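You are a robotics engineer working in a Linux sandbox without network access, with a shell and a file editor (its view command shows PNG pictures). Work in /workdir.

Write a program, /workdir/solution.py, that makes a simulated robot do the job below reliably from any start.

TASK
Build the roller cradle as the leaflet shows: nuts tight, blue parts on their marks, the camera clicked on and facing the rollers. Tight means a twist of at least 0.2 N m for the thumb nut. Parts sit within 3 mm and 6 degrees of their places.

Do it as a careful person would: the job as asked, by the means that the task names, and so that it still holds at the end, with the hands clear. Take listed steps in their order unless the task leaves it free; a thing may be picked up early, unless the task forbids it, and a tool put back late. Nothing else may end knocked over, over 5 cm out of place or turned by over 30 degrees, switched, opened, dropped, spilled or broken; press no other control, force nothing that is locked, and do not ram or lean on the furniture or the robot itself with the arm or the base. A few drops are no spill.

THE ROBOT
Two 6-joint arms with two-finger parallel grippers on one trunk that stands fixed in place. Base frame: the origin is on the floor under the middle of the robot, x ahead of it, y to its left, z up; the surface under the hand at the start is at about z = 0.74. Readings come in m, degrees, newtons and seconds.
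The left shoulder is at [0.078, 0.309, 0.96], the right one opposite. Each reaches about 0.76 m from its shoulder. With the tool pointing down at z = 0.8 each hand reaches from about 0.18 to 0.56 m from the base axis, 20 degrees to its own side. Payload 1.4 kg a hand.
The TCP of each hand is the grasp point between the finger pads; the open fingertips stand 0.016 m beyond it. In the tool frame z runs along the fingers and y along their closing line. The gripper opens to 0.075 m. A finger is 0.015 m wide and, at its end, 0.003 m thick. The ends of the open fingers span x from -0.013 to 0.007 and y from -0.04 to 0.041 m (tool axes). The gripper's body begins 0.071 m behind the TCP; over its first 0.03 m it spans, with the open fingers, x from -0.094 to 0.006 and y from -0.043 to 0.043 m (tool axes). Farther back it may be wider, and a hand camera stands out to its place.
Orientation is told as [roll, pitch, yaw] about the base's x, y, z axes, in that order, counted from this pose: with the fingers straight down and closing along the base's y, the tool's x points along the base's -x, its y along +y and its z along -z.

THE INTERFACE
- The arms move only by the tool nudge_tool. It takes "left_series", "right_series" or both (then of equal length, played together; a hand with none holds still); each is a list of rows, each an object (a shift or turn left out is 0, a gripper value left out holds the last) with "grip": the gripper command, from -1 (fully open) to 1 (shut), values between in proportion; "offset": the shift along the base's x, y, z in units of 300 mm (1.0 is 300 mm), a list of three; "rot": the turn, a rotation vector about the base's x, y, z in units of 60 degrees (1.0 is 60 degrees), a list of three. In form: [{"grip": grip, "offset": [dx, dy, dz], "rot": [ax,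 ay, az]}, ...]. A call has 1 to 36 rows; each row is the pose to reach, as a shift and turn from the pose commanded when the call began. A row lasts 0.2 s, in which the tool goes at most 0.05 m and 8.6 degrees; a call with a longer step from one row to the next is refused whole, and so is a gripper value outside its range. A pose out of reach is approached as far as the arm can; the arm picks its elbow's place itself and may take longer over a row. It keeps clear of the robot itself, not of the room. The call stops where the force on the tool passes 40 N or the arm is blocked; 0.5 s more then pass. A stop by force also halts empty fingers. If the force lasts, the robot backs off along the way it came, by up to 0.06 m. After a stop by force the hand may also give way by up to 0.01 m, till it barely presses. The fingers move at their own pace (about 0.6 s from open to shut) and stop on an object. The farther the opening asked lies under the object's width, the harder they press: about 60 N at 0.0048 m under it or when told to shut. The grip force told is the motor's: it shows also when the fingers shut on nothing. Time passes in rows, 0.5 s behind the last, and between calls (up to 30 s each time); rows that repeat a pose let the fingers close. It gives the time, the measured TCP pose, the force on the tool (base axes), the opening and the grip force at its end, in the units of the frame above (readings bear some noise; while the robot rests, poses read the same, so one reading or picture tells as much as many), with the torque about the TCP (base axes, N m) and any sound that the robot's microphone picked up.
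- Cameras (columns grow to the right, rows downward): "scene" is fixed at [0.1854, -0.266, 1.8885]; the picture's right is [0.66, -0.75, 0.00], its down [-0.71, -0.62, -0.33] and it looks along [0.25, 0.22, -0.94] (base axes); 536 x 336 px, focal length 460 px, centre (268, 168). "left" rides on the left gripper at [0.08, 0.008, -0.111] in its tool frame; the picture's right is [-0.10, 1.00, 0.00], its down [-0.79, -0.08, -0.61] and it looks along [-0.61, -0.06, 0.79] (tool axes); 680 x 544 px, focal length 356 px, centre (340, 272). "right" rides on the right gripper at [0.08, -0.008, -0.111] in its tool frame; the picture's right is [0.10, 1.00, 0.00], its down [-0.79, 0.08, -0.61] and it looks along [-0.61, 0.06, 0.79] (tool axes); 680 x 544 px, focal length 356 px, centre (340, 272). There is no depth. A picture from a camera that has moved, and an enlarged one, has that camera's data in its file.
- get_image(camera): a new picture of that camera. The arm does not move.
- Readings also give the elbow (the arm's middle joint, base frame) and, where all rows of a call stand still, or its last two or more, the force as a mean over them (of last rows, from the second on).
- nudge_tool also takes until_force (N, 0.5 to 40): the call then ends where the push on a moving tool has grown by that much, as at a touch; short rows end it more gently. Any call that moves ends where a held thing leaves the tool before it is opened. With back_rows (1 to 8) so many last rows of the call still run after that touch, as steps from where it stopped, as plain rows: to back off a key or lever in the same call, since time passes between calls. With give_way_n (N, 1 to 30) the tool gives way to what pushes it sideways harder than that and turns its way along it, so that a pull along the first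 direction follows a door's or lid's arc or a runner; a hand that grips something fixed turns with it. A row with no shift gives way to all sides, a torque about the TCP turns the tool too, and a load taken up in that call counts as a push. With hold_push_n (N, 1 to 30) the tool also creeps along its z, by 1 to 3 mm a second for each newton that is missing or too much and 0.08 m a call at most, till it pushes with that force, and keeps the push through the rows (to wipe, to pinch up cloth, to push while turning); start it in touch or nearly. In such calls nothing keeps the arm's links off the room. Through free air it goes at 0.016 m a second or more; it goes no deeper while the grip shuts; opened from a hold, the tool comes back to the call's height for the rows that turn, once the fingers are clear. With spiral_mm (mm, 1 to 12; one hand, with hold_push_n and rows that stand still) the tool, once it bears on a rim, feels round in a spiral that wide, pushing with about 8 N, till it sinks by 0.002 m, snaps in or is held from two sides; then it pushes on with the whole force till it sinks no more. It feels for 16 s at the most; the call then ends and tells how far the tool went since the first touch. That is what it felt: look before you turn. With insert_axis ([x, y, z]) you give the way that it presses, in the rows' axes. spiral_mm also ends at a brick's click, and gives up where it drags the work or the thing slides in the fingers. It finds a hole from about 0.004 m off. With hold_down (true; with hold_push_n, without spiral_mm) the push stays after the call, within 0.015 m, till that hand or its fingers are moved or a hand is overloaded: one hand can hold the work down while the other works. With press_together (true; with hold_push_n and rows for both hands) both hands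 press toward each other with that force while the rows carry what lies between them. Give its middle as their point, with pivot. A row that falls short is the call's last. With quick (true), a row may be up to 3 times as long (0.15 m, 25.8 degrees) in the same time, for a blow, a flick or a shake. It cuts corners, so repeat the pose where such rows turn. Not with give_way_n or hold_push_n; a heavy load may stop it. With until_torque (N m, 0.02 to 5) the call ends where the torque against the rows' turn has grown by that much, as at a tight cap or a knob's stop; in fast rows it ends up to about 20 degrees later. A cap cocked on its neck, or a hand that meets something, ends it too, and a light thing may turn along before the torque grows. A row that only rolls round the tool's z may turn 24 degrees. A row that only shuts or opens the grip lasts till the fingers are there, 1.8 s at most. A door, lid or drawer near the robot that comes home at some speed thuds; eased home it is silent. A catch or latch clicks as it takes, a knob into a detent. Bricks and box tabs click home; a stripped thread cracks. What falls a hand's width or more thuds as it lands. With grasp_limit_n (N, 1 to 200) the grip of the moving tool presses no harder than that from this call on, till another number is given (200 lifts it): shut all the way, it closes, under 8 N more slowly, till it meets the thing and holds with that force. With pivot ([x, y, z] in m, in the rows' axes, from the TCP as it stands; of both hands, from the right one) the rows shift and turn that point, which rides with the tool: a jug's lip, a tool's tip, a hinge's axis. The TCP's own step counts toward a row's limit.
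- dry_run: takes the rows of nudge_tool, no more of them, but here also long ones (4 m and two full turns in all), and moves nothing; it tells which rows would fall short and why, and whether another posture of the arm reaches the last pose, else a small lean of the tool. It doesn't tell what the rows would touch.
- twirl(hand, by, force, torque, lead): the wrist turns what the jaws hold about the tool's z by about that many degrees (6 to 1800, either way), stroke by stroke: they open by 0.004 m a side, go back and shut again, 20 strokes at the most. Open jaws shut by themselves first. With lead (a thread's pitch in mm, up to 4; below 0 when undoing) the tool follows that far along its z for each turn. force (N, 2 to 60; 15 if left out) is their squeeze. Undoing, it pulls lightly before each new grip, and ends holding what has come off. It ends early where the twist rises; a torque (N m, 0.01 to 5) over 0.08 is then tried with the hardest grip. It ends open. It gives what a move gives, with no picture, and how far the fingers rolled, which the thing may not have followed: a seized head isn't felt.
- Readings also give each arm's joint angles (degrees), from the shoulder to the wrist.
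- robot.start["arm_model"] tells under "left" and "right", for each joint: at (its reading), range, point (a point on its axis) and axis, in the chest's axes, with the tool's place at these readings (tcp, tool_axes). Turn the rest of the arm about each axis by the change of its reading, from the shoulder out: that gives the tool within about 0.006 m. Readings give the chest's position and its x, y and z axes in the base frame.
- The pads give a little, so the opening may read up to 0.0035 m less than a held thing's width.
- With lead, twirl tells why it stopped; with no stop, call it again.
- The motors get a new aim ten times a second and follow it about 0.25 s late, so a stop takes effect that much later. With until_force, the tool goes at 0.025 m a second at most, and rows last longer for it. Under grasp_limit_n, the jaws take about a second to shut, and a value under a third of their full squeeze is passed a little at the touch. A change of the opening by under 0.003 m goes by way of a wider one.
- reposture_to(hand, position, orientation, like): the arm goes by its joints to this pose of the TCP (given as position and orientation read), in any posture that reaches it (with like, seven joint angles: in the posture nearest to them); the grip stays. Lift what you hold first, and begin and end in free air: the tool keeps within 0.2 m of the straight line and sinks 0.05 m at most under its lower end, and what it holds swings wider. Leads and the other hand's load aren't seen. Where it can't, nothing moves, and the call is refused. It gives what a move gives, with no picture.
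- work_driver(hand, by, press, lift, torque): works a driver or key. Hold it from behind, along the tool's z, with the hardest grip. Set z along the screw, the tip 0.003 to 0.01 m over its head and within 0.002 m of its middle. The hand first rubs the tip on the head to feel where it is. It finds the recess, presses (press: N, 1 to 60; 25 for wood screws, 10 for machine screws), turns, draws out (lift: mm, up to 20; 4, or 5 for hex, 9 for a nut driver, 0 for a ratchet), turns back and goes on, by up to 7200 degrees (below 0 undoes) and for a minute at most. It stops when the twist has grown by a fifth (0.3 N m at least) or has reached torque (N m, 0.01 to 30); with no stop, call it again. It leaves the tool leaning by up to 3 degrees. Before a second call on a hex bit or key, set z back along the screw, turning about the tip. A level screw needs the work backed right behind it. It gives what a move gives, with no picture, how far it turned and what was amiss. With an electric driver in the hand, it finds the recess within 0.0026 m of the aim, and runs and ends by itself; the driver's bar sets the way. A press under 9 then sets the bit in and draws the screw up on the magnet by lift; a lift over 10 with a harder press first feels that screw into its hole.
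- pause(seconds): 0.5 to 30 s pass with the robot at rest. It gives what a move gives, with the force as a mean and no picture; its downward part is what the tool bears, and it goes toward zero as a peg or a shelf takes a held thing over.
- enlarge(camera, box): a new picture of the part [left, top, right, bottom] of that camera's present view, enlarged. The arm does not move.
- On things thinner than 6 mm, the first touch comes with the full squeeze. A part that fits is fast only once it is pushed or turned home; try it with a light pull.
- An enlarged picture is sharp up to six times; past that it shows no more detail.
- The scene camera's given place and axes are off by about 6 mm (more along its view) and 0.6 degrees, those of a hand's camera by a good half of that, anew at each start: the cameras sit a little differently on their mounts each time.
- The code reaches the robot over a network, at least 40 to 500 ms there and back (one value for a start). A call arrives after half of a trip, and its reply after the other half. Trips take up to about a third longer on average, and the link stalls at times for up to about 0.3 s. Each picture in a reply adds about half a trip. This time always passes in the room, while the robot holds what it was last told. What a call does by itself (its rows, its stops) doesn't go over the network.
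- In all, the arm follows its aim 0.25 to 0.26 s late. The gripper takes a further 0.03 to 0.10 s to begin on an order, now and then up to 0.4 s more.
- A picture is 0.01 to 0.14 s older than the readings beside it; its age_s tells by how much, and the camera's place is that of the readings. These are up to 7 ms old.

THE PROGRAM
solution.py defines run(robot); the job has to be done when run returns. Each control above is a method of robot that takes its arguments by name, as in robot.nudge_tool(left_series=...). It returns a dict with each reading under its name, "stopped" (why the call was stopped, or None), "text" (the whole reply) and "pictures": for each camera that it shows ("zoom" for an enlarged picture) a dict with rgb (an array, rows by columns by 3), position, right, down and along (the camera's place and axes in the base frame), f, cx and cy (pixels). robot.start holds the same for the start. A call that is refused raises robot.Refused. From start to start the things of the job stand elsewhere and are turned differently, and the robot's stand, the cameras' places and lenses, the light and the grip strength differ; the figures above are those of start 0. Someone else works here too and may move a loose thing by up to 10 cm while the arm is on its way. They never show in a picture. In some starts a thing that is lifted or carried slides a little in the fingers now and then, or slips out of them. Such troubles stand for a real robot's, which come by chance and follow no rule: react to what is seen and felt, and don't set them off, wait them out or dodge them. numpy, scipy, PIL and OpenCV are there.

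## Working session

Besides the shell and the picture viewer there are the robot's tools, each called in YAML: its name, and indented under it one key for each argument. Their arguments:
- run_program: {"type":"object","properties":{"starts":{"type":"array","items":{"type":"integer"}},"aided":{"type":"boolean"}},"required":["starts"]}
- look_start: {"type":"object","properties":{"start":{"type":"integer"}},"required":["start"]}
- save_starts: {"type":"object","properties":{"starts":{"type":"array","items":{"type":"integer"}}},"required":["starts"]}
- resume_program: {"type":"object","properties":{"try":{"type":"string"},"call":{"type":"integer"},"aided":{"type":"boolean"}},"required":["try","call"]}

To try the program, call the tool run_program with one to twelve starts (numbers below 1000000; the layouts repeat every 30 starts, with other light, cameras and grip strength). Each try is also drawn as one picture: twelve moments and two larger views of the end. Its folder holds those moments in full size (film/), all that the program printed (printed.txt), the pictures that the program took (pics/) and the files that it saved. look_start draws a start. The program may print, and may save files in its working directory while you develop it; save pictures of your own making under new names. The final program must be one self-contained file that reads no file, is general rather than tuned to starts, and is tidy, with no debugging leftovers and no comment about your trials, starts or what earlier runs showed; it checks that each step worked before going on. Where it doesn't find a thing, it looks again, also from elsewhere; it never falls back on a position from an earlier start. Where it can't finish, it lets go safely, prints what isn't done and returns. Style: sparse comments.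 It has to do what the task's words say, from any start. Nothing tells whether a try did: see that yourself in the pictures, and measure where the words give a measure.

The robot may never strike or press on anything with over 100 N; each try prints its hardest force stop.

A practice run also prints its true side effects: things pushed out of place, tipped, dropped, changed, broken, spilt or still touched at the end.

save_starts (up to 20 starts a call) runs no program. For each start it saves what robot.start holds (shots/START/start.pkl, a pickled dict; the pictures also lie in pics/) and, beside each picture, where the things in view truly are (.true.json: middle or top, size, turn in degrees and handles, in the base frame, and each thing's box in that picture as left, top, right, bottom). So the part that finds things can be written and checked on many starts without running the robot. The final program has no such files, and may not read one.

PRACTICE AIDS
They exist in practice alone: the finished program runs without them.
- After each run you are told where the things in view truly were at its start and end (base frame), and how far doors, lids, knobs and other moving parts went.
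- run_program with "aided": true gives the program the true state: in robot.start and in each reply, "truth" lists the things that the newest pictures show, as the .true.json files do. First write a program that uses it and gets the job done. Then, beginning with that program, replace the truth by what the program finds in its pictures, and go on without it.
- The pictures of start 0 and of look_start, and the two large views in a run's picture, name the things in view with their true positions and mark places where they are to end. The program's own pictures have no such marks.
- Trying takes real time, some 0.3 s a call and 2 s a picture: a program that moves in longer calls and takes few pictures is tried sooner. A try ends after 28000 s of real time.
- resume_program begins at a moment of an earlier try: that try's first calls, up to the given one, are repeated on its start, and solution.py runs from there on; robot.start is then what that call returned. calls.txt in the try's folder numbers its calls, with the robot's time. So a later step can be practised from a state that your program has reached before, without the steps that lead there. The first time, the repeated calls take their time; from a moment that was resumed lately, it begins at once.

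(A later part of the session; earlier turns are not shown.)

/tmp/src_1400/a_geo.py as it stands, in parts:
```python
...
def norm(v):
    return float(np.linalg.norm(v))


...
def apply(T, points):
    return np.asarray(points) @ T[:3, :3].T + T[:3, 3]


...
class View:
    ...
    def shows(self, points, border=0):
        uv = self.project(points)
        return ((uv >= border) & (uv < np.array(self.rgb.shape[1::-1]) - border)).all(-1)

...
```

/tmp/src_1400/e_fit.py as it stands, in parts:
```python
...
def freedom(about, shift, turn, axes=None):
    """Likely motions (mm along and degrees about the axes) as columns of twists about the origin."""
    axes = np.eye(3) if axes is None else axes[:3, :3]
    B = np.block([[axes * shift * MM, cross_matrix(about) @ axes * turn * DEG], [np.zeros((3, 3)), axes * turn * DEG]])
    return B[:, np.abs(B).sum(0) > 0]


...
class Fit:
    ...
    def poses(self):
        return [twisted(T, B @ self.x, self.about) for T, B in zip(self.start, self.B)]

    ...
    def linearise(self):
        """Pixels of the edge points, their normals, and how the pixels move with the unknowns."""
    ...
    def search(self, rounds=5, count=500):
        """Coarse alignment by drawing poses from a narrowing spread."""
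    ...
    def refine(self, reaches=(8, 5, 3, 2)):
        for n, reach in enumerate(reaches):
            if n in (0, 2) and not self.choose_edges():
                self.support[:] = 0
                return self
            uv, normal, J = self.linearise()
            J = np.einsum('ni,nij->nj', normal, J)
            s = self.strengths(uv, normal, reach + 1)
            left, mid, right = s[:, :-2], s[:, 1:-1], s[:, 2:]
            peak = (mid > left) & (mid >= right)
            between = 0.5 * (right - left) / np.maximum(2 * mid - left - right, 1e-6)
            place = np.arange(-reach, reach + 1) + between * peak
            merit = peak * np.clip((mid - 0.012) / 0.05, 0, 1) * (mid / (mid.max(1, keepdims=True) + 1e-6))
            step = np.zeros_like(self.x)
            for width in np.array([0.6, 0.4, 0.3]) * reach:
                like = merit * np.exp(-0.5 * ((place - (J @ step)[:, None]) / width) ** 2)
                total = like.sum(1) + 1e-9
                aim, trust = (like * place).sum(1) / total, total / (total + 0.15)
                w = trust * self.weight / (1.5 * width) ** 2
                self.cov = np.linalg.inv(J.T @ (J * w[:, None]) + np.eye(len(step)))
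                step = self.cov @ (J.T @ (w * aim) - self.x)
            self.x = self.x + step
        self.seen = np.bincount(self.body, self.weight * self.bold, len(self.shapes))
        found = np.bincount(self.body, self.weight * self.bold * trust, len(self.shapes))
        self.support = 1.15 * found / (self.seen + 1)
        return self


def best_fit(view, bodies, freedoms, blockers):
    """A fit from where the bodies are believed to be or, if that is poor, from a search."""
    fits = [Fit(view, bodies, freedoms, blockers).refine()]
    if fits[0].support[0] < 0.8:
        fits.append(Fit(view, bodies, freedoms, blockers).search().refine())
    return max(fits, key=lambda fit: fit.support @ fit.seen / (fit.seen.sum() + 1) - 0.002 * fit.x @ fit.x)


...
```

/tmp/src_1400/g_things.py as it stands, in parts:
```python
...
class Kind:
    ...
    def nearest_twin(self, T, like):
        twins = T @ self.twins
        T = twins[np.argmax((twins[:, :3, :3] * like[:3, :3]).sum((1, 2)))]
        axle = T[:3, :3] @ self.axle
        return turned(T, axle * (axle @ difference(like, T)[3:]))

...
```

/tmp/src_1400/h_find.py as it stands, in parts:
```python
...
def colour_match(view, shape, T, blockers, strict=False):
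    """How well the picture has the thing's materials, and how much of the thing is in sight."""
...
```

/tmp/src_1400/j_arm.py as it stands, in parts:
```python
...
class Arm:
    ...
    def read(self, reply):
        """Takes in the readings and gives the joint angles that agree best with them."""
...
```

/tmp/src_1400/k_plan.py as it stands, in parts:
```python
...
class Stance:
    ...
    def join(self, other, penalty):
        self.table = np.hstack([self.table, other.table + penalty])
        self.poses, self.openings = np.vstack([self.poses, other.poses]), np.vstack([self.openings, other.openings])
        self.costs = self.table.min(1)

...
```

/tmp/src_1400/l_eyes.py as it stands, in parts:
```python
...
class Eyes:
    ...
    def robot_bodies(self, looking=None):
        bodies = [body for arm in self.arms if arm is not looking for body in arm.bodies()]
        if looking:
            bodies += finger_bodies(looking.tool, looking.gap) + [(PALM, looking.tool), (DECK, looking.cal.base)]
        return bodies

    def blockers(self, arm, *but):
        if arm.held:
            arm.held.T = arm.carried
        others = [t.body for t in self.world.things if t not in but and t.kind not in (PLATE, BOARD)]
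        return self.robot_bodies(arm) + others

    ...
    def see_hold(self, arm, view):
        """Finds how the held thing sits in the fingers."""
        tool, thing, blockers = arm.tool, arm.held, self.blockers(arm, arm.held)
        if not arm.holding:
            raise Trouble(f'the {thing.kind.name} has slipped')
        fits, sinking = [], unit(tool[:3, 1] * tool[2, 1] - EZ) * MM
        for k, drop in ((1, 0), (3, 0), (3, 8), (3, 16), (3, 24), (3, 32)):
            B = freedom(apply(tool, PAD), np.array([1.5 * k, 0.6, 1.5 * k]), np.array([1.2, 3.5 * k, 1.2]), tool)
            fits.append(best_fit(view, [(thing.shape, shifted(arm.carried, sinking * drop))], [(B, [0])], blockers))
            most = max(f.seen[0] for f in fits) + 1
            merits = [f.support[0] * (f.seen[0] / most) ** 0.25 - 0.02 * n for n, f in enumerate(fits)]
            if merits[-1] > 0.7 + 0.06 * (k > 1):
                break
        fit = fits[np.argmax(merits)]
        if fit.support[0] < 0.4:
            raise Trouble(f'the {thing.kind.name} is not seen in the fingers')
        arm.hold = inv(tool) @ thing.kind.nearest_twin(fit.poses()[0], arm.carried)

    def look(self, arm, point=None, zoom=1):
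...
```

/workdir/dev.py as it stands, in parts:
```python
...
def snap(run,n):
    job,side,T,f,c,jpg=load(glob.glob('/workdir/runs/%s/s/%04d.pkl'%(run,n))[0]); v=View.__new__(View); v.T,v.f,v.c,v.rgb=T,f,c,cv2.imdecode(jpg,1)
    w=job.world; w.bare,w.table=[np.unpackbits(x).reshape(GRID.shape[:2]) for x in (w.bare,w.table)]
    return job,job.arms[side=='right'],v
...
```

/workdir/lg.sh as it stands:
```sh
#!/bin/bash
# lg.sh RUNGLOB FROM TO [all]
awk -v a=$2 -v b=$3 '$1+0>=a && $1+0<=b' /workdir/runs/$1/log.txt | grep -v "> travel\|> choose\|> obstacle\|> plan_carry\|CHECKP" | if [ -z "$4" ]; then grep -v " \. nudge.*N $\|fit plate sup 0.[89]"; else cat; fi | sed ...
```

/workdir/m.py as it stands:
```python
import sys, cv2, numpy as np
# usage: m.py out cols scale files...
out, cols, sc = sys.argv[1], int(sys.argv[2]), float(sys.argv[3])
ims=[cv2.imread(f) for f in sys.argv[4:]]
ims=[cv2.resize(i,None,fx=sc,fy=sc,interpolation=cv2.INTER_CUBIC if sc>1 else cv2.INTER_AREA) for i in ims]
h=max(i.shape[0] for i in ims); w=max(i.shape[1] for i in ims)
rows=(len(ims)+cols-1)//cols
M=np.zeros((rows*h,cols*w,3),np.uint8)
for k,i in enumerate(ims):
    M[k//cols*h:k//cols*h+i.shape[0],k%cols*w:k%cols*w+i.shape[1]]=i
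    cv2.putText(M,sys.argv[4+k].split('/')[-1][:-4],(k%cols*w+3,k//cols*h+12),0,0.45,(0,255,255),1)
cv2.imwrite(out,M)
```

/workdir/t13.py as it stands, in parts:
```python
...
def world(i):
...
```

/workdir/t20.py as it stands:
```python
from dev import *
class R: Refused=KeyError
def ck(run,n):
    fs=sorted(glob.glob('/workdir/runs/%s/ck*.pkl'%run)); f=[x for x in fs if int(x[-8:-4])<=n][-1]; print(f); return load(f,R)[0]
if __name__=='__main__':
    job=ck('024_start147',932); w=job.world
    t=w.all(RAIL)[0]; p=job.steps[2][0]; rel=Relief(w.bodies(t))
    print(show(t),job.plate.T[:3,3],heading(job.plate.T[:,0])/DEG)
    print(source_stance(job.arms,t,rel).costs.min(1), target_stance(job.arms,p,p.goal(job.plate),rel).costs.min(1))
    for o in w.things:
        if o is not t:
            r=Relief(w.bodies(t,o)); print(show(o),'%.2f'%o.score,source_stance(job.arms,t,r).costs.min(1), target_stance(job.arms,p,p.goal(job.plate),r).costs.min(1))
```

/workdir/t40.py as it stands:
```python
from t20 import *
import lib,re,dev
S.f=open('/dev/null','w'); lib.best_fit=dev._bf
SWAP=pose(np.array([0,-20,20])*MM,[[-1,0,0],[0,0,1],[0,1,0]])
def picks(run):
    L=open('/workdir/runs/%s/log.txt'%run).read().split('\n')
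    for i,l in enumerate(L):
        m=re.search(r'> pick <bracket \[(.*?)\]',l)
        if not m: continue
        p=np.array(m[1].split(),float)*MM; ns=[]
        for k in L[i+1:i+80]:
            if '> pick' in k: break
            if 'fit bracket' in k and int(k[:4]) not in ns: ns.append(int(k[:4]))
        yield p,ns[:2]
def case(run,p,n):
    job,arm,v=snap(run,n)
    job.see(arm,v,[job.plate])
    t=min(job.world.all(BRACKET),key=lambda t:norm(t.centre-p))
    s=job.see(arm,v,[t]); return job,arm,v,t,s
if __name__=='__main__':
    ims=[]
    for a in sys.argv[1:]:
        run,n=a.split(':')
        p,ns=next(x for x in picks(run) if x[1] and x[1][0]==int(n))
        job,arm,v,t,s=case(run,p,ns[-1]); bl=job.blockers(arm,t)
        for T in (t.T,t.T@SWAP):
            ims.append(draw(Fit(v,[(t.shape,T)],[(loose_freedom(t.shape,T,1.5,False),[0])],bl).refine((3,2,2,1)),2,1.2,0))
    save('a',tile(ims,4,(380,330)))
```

View /workdir/v/a.png

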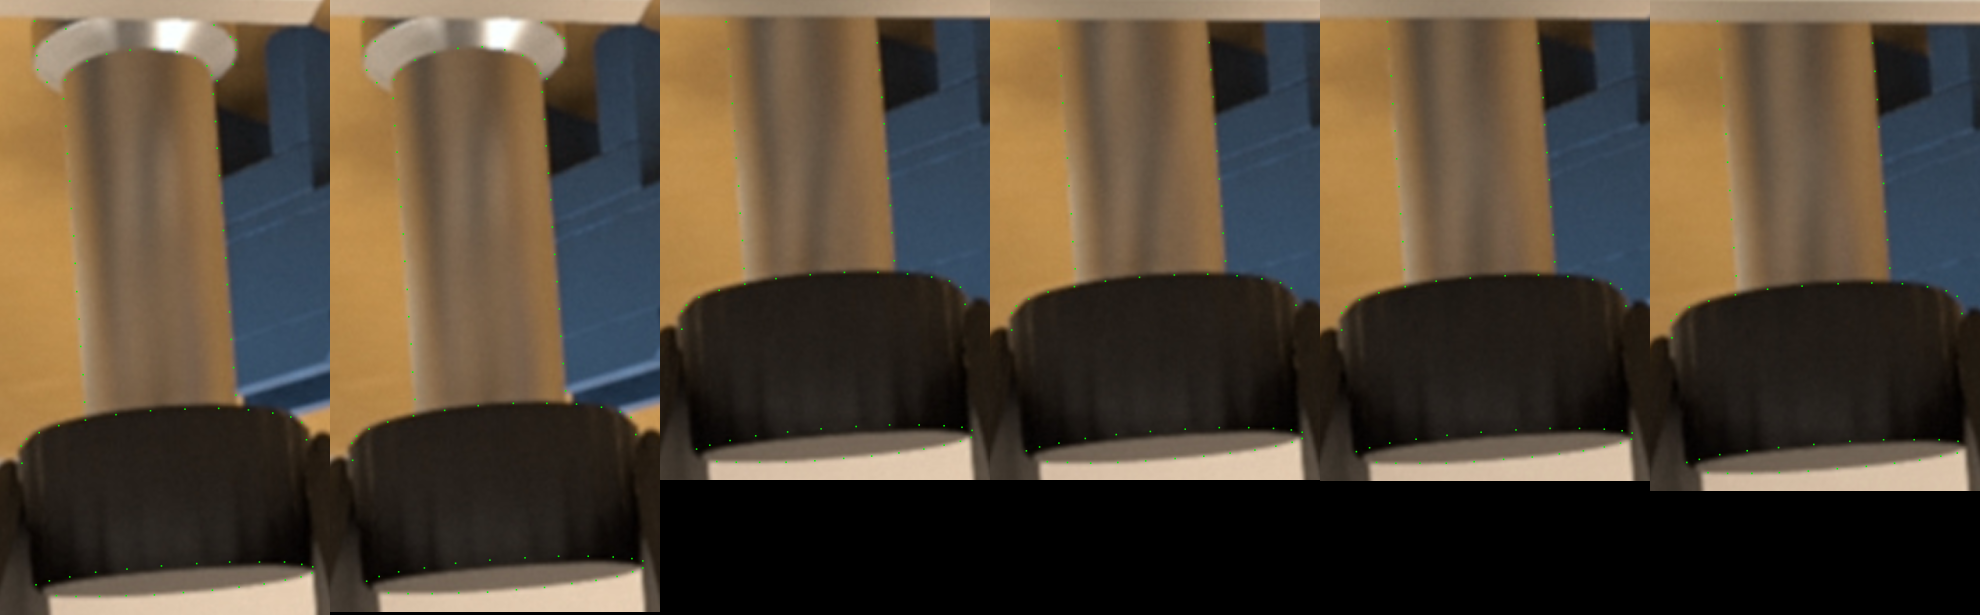

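```bash
cd /workdir; cat > t61.py <<'E'
import glob,re,collections
C=collections.defaultdict(collections.Counter)
for f in sorted(glob.glob('/workdir/runs/03[1-9]*/log.txt')+glob.glob('/workdir/runs/04*/log.txt')):
    L=open(f).read().split('\n')
    for i,l in enumerate(L):
        m=re.search(r'( +)> insert \w+ <at (.*?) \[',l)
        if not m: continue
        ind=l.index('>'); n=0; bad=0; seen=[]; d=[]
        for k in L[i+1:]:
            if not k: break
            body=k[12:]; ii=12+len(body)-len(body.lstrip())
            if ii<=ind: break
            n+='> align' in k; bad|='TROUBLE' in k
            mm=re.search(r'fit nut sup \S+ seen (\d+) d \[(.*?)\]',k)
            if mm: seen.append(int(mm[1])); d.append([float(x) for x in mm[2].split()])
        C[m[2]][str(n)+'x'*bad]+=1
        if m[2]=='thumb nut' and seen and (n>1 or min(seen)<50):
            import numpy as np
            print(f.split('/')[-2],l[:4],n,'BAD'*bad,seen[:8],np.round(np.sum(d[:8],0),1))
for k,c in C.items(): print(k,sorted(c.items()))
E
python3 t61.py
```

```text
034_start210  354 1  [51, 43] [-0.3  0.   0.1  0.1 -0.4 -0.1]
034_start211  248 1  [58, 45, 45, 45] [-1.4 -0.3  0.2 -0.3  0.1  1.9]
034_start212  235 1  [60, 49] [-0.7 -0.2  0.5 -0.1 -0.4  0.2]
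034_start216  317 2  [57, 53, 51, 55] [-0.1 -0.2  0.1  0.1 -0.2  0.3]
034_start216  430 3  [58, 61, 57, 57, 57, 57, 58, 57] [-0.4 -0.2  0.5 -0.1 -0.3  0.7]
034_start218  211 1  [60, 49] [-0.2 -0.2  0.2  0.  -0.1 -0.2]
034_start220  183 1  [58, 48, 51, 49] [-0.1  0.1  0.2  0.  -0.2 -0.3]
034_start220  336 2  [60, 56, 55, 55, 56] [-0.3 -0.2  0.2  0.   0.  -0.3]
034_start237  255 1  [62, 44] [ 0.2  0.1  0.  -0.1 -0.5 -0.1]
036_start222  232 2  [60, 49, 46, 49, 51] [-0.5 -0.5  0.4  0.3 -0.5  0. ]
036_start222  416 2  [65, 65, 65, 65] [-0.1 -0.2  0.1  0.1 -0.2 -0.4]
036_start224  303 2  [53, 43, 41, 39, 41, 43] [ 0.6  0.2 -0.1  0.1 -1.1  0.5]
036_start224  482 1  [56, 48] [-0.2  0.1  0.2 -0.2 -0.1  0.2]
036_start225  229 1  [53, 46, 49, 51] [-0.4 -0.2  0.3  0.  -0.1 -0.3]
036_start226  393 2  [60, 54, 56, 56] [-0.4 -0.3  0.2  0.4 -0.3 -0.9]
036_start226  521 2  [60, 58, 60, 58, 58] [-0.3 -0.2  0.3 -0.1 -0.2  2. ]
036_start230  281 1  [54, 48] [ 0.1  0.1 -0.1 -0.2  0.1 -0.2]
041_start231  457 1  [55, 44, 46] [ 0.4  0.1  0.  -0.2 -0.7 -0.3]
041_start236  540 1  [49, 50] [-0.2  0.   0.3  0.1  0.4  0.1]
041_start238  346 2  [57, 51, 51, 51] [-0.3  0.   0.2  0.1  0.1  0.2]
041_start238  502 1  [45, 45] [-0.1 -0.1  0.   0.1  0.3  0.2]
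041_start238  769 2  [55, 55, 55, 56, 55] [ 0.1 -0.4  0.3  0.1  0.2 -0.8]
041_start240  314 1  [56, 43, 45] [-0.4  0.1  0.2  0.  -0.2  0. ]
041_start241  534 6 BAD [57, 44, 44, 43, 43, 43, 42, 43] [-3.5 -0.7  0.4 -0.2  0.6  2. ]
041_start241  698 6 BAD [57, 48, 47, 47, 45, 48, 45, 46] [-3.6 -0.9  0.3 -1.2  0.8  0.2]
bracket [('1', 142), ('2', 14), ('5', 1), ('6x', 4)]
thumb nut [('1', 104), ('2', 9), ('3', 1), ('6x', 2)]
saddle [('1', 30), ('2', 4)]
roller [('1', 68)]
end stop [('1', 16), ('2', 1)]
camera post [('1', 12), ('2', 4), ('3', 1)]
camera [('1', 17)]
```

```bash
cd /workdir; cat > t62.py <<'E'
from t40 import *
def one(run,n):
    job,arm,v=snap(run,n)
    if not arm.held: return
    built = [t for t in job.world.things if t.built and t is not arm.held and v.shows(t.centre)]
    job.see(arm,v,[job.plate]+built)
    tool,thing,bl=arm.tool,arm.held,job.blockers(arm,arm.held)
    B = freedom(apply(tool, PAD), np.array([1.5, 0.6, 1.5]), np.array([1.2, 3.5, 1.2]), tool)
    f=best_fit(v,[(thing.shape,arm.carried)],[(B,[0])],bl)
    if not hasattr(f,'body') or not len(f.body): return
    uv,nr,J=f.linearise(); s=np.einsum('ni,nij->nj',nr,J)@f.x
    px=np.sqrt(np.average(s**2,weights=f.weight)); mm=px/v.f*150
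    vis=colour_match(v,thing.shape,arm.carried,bl)[1]/colour_match(v,thing.shape,arm.carried,job.robot_bodies(arm))[1]
    return '%d %s %.2f/%.1f v%.2f'%(n,thing.kind.name.split()[-1][:3],mm,norm((f.poses()[0]-arm.carried)[:3,3])*1e3,vis)
for a in sys.argv[1:]:
    run,lo,hi=a.split(':')
    ns=sorted(int(p[-8:-4]) for p in glob.glob('/workdir/runs/%s/s/*.pkl'%run))
    print(run,' | '.join(filter(None,(one(run,n) for n in ns if int(lo)<=n<=int(hi)))))
E
cd /tmp/w; python3 /workdir/t62.py 041_start241:530:570 041_start241:690:720 034_start211:20:420 034_start216:300:460
```

```text
041_start241 531 nut 0.27/0.7 v1.00 | 533 nut 0.13/0.7 v1.00 | 535 nut 0.11/0.1 v0.94 | 542 nut 0.07/1.4 v0.72 | 544 nut 0.11/1.8 v0.70 | 546 nut 0.02/0.3 v0.67 | 552 nut 0.03/0.3 v0.69 | 559 nut 0.02/0.3 v0.67 | 565 nut 0.01/0.1 v0.67 | 568 nut 0.02/0.1 v0.67
041_start241 695 nut 0.56/0.9 v1.00 | 697 nut 0.12/0.7 v1.00 | 699 nut 0.14/0.1 v0.91 | 702 nut 0.13/2.2 v0.75 | 709 nut 0.08/1.1 v0.73 | 713 nut 0.05/0.6 v0.74 | 720 nut 0.05/0.5 v0.67
034_start211 65 bra 0.69/1.5 v1.00 | 67 bra 0.23/0.6 v1.00 | 69 bra 0.13/0.5 v1.00 | 74 bra 0.08/0.1 v1.00 | 79 bra 0.02/0.1 v1.00 | 82 bra 0.04/0.2 v1.00 | 84 bra 0.04/0.2 v1.00 | 111 bra 0.39/1.2 v1.00 | 113 bra 0.18/0.4 v1.00 | 115 bra 0.14/0.3 v1.00 | 121 bra 0.03/0.1 v1.00 | 144 bra 0.33/0.4 v1.00 | 146 bra 0.07/0.4 v1.00 | 165 bra 0.93/1.0 v1.00 | 167 bra 0.12/0.3 v1.00 | 169 bra 0.09/0.1 v1.00 | 175 bra 0.01/0.1 v1.00 | 178 bra 0.01/0.0 v1.00 | 205 bra 0.67/0.9 v1.00 | 207 bra 0.12/0.5 v1.00 | 209 bra 0.05/0.2 v1.00 | 219 bra 0.05/0.1 v1.00 | 222 bra 0.06/0.1 v1.00 | 245 nut 0.74/1.1 v1.00 | 247 nut 0.09/0.3 v1.00 | 249 nut 0.09/0.5 v1.00 | 258 nut 0.05/0.8 v0.75 | 265 nut 0.01/0.2 v0.74 | 271 nut 0.01/0.1 v0.74
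034_start216 314 nut 0.30/0.8 v1.00 | 316 nut 0.04/0.2 v1.00 | 318 nut 0.06/0.3 v0.97 | 324 nut 0.02/0.2 v0.92 | 331 nut 0.01/0.1 v0.92 | 333 nut 0.03/0.2 v0.94 | 427 nut 0.34/0.7 v1.00 | 429 nut 0.11/0.8 v1.00 | 431 nut 0.07/0.5 v1.00 | 438 nut 0.10/0.1 v1.00 | 445 nut 0.07/0.3 v1.00 | 454 nut 0.04/0.3 v1.00 | 459 nut 0.06/0.1 v1.00
```

```bash
cd /workdir; ./edit <<'E'
sub('src/e_fit.py','''        self.support = 1.15 * found / (self.seen + 1)
        return self
''','''        self.support = 1.15 * found / (self.seen + 1)
        return self

    def change(self):
        """How far the fit has moved the edges across the picture, as an angle of view."""
        _, normal, J = self.linearise()
        return math.sqrt(np.average((normal * (J @ self.x)).sum(1) ** 2, weights=self.weight)) / self.view.f
''')
sub('src/l_eyes.py','''        """Finds how the held thing sits in the fingers."""''','''        """Finds how the held thing sits in the fingers; while it is partly hidden, only a clear shift counts."""''',
'''        arm.hold = inv(tool) @ thing.kind.nearest_twin(fit.poses()[0], arm.carried)
''','''        whole, shown = (colour_match(view, *thing.body, b)[1] for b in (self.robot_bodies(arm), blockers))
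        if shown > 0.85 * whole or fit.change() > 0.1 * DEG:
            arm.hold = inv(tool) @ thing.kind.nearest_twin(fit.poses()[0], arm.carried)
''')
E
./lg.sh 041_start235 520 612 | cut -c1-200 | head -90; ls runs/041_start235/o | awk -F_ '$1>=550 && $1<=605' | tr '\n' ' '
```

```text
 520 1175.3 . repos l 0 [97.1 526.1 1030.3] F [-0 -0 0] Tz -0.01 gap 75.0 0N 
 522 1180.5 fit rail sup 0.82 seen 199 d [0.3 -1.0 -1.8 -0.4 -0.2 -0.1] x2 7
 522 1180.5 fit nut sup 0.89 seen 43 d [0.6 0.6 -0.2 0.1 -0.0 -0.3] x2 0
 522 1180.5 fit nut sup 0.82 seen 53 d [0.2 0.8 -0.4 0.1 0.0 -0.4] x2 0
 522 1180.5 < scan_at cpu 53
 522 1180.5 > scan_at
 524 1214.8 > scan_at
 526 1218.7 . repos r 0 [97.8 -525.4 1029.1] F [0 -1 1] Tz -0.03 gap 74.4 0N 
 528 1221.8 fit camera sup 0.97 seen 47 d [0.3 0.1 -0.3 -0.0 -0.1 -0.1] x2 0
 528 1221.8 < scan_at cpu 26
 528 1221.8 > scan_at
 530 1251.1 . repos l 0 [97.2 524.0 1028.0] F [-1 -1 -0] Tz -0.02 gap 75.0 0N 
 532 1254.0 fit saddle sup 0.82 seen 51 d [0.2 -1.1 0.0 -0.1 -0.0 -1.1] x2 0
 532 1254.0 fit stop sup 0.92 seen 49 d [0.4 -0.2 -0.1 -0.1 0.1 0.4] x2 0
 532 1254.0 < scan_at cpu 6
 532 1254.0 > scan_at
 534 1263.5 fit rail sup 0.92 seen 163 d [0.3 0.2 -0.3 -0.1 -0.1 0.1] x2 0
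 534 1263.5 fit camera sup 0.96 seen 37 d [0.3 -1.2 -0.3 0.0 -0.0 0.6] x2 0
 534 1263.5 < scan_at cpu 11
 534 1263.5 > scan_at
 536 1279.9 . repos r 0 [98.4 -522.8 1030.4] F [0 -0 1] Tz 0.00 gap 74.4 0N 
 538 1282.4 > scan_at
 540 1288.1 . repos l 0 [95.5 522.8 1030.1] F [-1 -0 0] Tz 0.03 gap 75.0 0N 
 542 1291.5 > scan_at
 544 1296.2 > scan_at
 546 1303.6 < scan_at cpu 11
 546 1303.6 > scan_at
 548 1319.0 > scan_at
 550 1324.8 . repos r 0 [96.3 -524.4 1030.2] F [0 0 0] Tz 0.01 gap 74.4 0N 
 552 1329.9 < scan_at cpu 21
 552 1329.9 > scan_at
 554 1352.5 < scan_at cpu 31
 554 1352.5 < search cpu 236
 554 1352.5 < recover cpu 341
 554 1352.5 > advance <at thumb nut [108 36]>
 554 1352.5 < choose <thumb nut [669 222 766]> 
 554 1352.5 < obstacle <thumb nut [533 -162 767]> 
 554 1352.5 < plan_carry <carry right 38.3 w14 o40 lean -0 to [386 -265 749]> cpu 9
 554 1352.5 > pick <thumb nut [533 -162 767]> <carry right 38.3 w14 o40 lean -0 to [386 -265 749]>
 556 1387.8 fit nut sup 0.77 seen 64 d [-0.1 -0.9 0.6 -0.6 -0.5 -1.2] x2 0
 558 1390.2 settle 1 [-0.6 0.8 -4.7 -0.1 0.0 0.0] -> [1.2 1.4 1.5 0.1 -0.6 0.1] 
 560 1392.0 fit nut sup 0.80 seen 72 d [0.2 0.2 0.4 -0.3 -2.1 -0.6] x2 0
 562 1394.4 settle 2 [-0.7 1.4 -3.4 0.1 -0.1 0.1] -> [0.1 0.6 0.5 0.1 0.1 -0.0] 
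 564 1400.9 TROUBLE the thumb nut is not gripped
 564 1400.9 PRINT Trying again: the thumb nut is not gripped.
 564 1400.9 > recover
 565 1403.0 > inspect
 565 1403.0 > search
 565 1403.0 > advance <at thumb nut [108 36]>
 565 1403.0 < choose <thumb nut [669 222 766]> 
 565 1403.0 < obstacle <thumb nut [533 -163 768]> 
 565 1403.0 < plan_carry <carry right 39.5 w14 o56 lean 40 to [345 151 749]> cpu 10
 565 1403.0 > pick <thumb nut [533 -163 768]> <carry right 39.5 w14 o56 lean 40 to [345 151 749]>
 567 1420.6 fit nut sup 0.83 seen 80 d [-0.6 0.5 -0.5 1.0 0.6 -2.7] x2 0
 570 1424.0 settle 2 [3.2 0.5 3.5 0.5 -0.7 -0.1] -> [0.8 -0.8 1.0 0.1 0.2 0.1] 
 572 1425.8 fit nut sup 0.68 seen 95 d [0.3 -1.4 1.1 -0.1 1.2 0.4] x2 0
 579 1432.9 settle 7 [1.6 -1.9 -2.2 -0.2 -0.2 0.1] -> [0.7 -0.7 0.7 -0.0 -0.2 0.0] 
 581 1439.4 TROUBLE the thumb nut is not gripped
 581 1439.4 PRINT Trying again: the thumb nut is not gripped.
 581 1439.4 > recover
 582 1441.4 > inspect
 582 1441.4 > search
 582 1441.4 > advance <at thumb nut [108 36]>
 582 1441.4 < choose <thumb nut [669 222 766]> 
 582 1441.4 < obstacle <thumb nut [533 -164 769]> 
 582 1441.4 < plan_carry <carry right 39.8 w14 o56 lean 40 to [345 151 749]> cpu 8
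 582 1441.4 > pick <thumb nut [533 -164 769]> <carry right 39.8 w14 o56 lean 40 to [345 151 749]>
 584 1452.4 fit nut sup 0.79 seen 80 d [-0.0 -0.4 -1.0 0.5 0.2 1.1] x2 0
 586 1454.8 settle 1 [1.1 -0.7 -5.1 0.3 0.2 -0.0] -> [0.9 -0.4 0.8 0.3 -0.0 -0.0] 
 588 1456.6 fit nut sup 0.68 seen 95 d [0.1 -0.9 0.6 -0.1 -1.2 -0.1] x2 0
 589 1457.8 settle 1 [0.9 -1.9 -2.6 0.2 -0.3 0.2] -> [-0.4 -0.1 0.4 0.0 0.1 0.2] 
 591 1464.4 TROUBLE the thumb nut is not gripped
 591 1464.4 PRINT Trying again: the thumb nut is not gripped.
 591 1464.4 > recover
 592 1466.4 > inspect
 592 1466.4 > search
 592 1466.4 > advance <at thumb nut [108 36]>
 592 1466.4 < choose <thumb nut [669 222 766]> 
 592 1466.4 < obstacle <thumb nut [533 -165 768]> 
 592 1466.4 < plan_carry <carry right 39.7 w14 o56 lean 41 to [345 151 749]> cpu 8
 592 1466.4 > pick <thumb nut [533 -165 768]> <carry right 39.7 w14 o56 lean 41 to [345 151 749]>
 594 1477.3 fit nut sup 0.77 seen 81 d [-0.6 0.7 -1.1 -0.6 2.4 0.5] x2 0
 595 1478.8 settle 0 [-1.2 1.5 -1.3 -0.2 0.2 -0.0] -> [-1.2 1.5 -1.3 -0.2 0.2 -0.0] 
 597 1480.6 fit nut sup 0.66 seen 94 d [0.1 -1.0 0.6 -0.4 -0.3 0.0] x2 0
 601 1484.7 settle 4 [-1.8 0.6 -2.8 -0.4 0.1 0.0] -> [0.2 -0.1 -1.2 -0.2 -0.2 -0.1] 
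 603 1491.3 TROUBLE the thumb nut is not gripped
 603 1491.3 Traceback (most recent call last):
0552_plate.jpg 0554_plate.jpg 0556_nut.jpg 0556_plate.jpg 0560_nut.jpg 0560_plate.jpg 0567_nut.jpg 0567_plate.jpg 0572_nut.jpg 0572_plate.jpg 0584_nut.jpg 0584_plate.jpg 0588_nut.jpg 0588_plate.jpg 0594_nut.jpg 0594_plate.jpg 0597_nut.jpg 0597_plate.jpg 
```

```bash
cd /workdir; ./lg.sh 041_start235 560 603 all | grep -E '^ (562|563|564|579|580|581|590|591|602|603) ' | cut -c1-160; R=runs/041_start235/o; python3 m.py v/a.png 3 1 $R/0556_nut.jpg $R/0560_nut.jpg $R/0572_nut.jpg; tail -5 runs/041_start235/log.txt
```

```text
 562 1394.4 . nudge r 2 [522.2 -143.7 775.2] F [-2 0 0] Tz -0.01 gap 40.5 0N 
 562 1394.4 settle 2 [-0.7 1.4 -3.4 0.1 -0.1 0.1] -> [0.1 0.6 0.5 0.1 0.1 -0.0] 
 563 1400.0 . nudge r 1 [523.2 -143.6 775.3] F [2 -1 -0] Tz 0.37 gap 28.4 60N 
 564 1400.9 . nudge r 1 [521.1 -144.2 775.3] F [-2 -1 1] Tz 0.04 gap 40.3 0N 
 564 1400.9 TROUBLE the thumb nut is not gripped
 564 1400.9 PRINT Trying again: the thumb nut is not gripped.
 564 1400.9 > recover
 579 1432.9 . nudge r 2 [528.0 -149.9 776.0] F [4 -0 1] Tz -0.02 gap 56.3 0N 
 579 1432.9 settle 7 [1.6 -1.9 -2.2 -0.2 -0.2 0.1] -> [0.7 -0.7 0.7 -0.0 -0.2 0.0] 
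 580 1438.4 . nudge r 1 [529.6 -149.2 779.8] F [4 1 1] Tz -0.04 gap 26.6 60N 
 581 1439.4 . nudge r 1 [529.0 -149.3 779.8] F [2 0 1] Tz -0.04 gap 56.5 0N 
 581 1439.4 TROUBLE the thumb nut is not gripped
 581 1439.4 PRINT Trying again: the thumb nut is not gripped.
 581 1439.4 > recover
 590 1463.4 . nudge r 1 [528.5 -153.1 775.7] F [-6 -0 -0] Tz -0.33 gap 28.6 60N 
 591 1464.4 . nudge r 1 [529.5 -152.7 774.1] F [3 2 -0] Tz 0.01 gap 56.8 0N 
 591 1464.4 TROUBLE the thumb nut is not gripped
 591 1464.4 PRINT Trying again: the thumb nut is not gripped.
 591 1464.4 > recover
 602 1490.3 . nudge r 1 [530.7 -151.5 780.9] F [1 -0 3] Tz -0.91 gap 28.8 61N 
 603 1491.3 . nudge r 1 [529.8 -152.4 780.4] F [-3 0 1] Tz -0.03 gap 55.9 0N 
 603 1491.3 TROUBLE the thumb nut is not gripped
 603 1491.3 Traceback (most recent call last):
  File "/workdir/dev.py", line 47, in g
    if len(S.troubles)>S.limit: raise Enough()
                                ^^^^^^^^^^^^^^
dev.Enough
```

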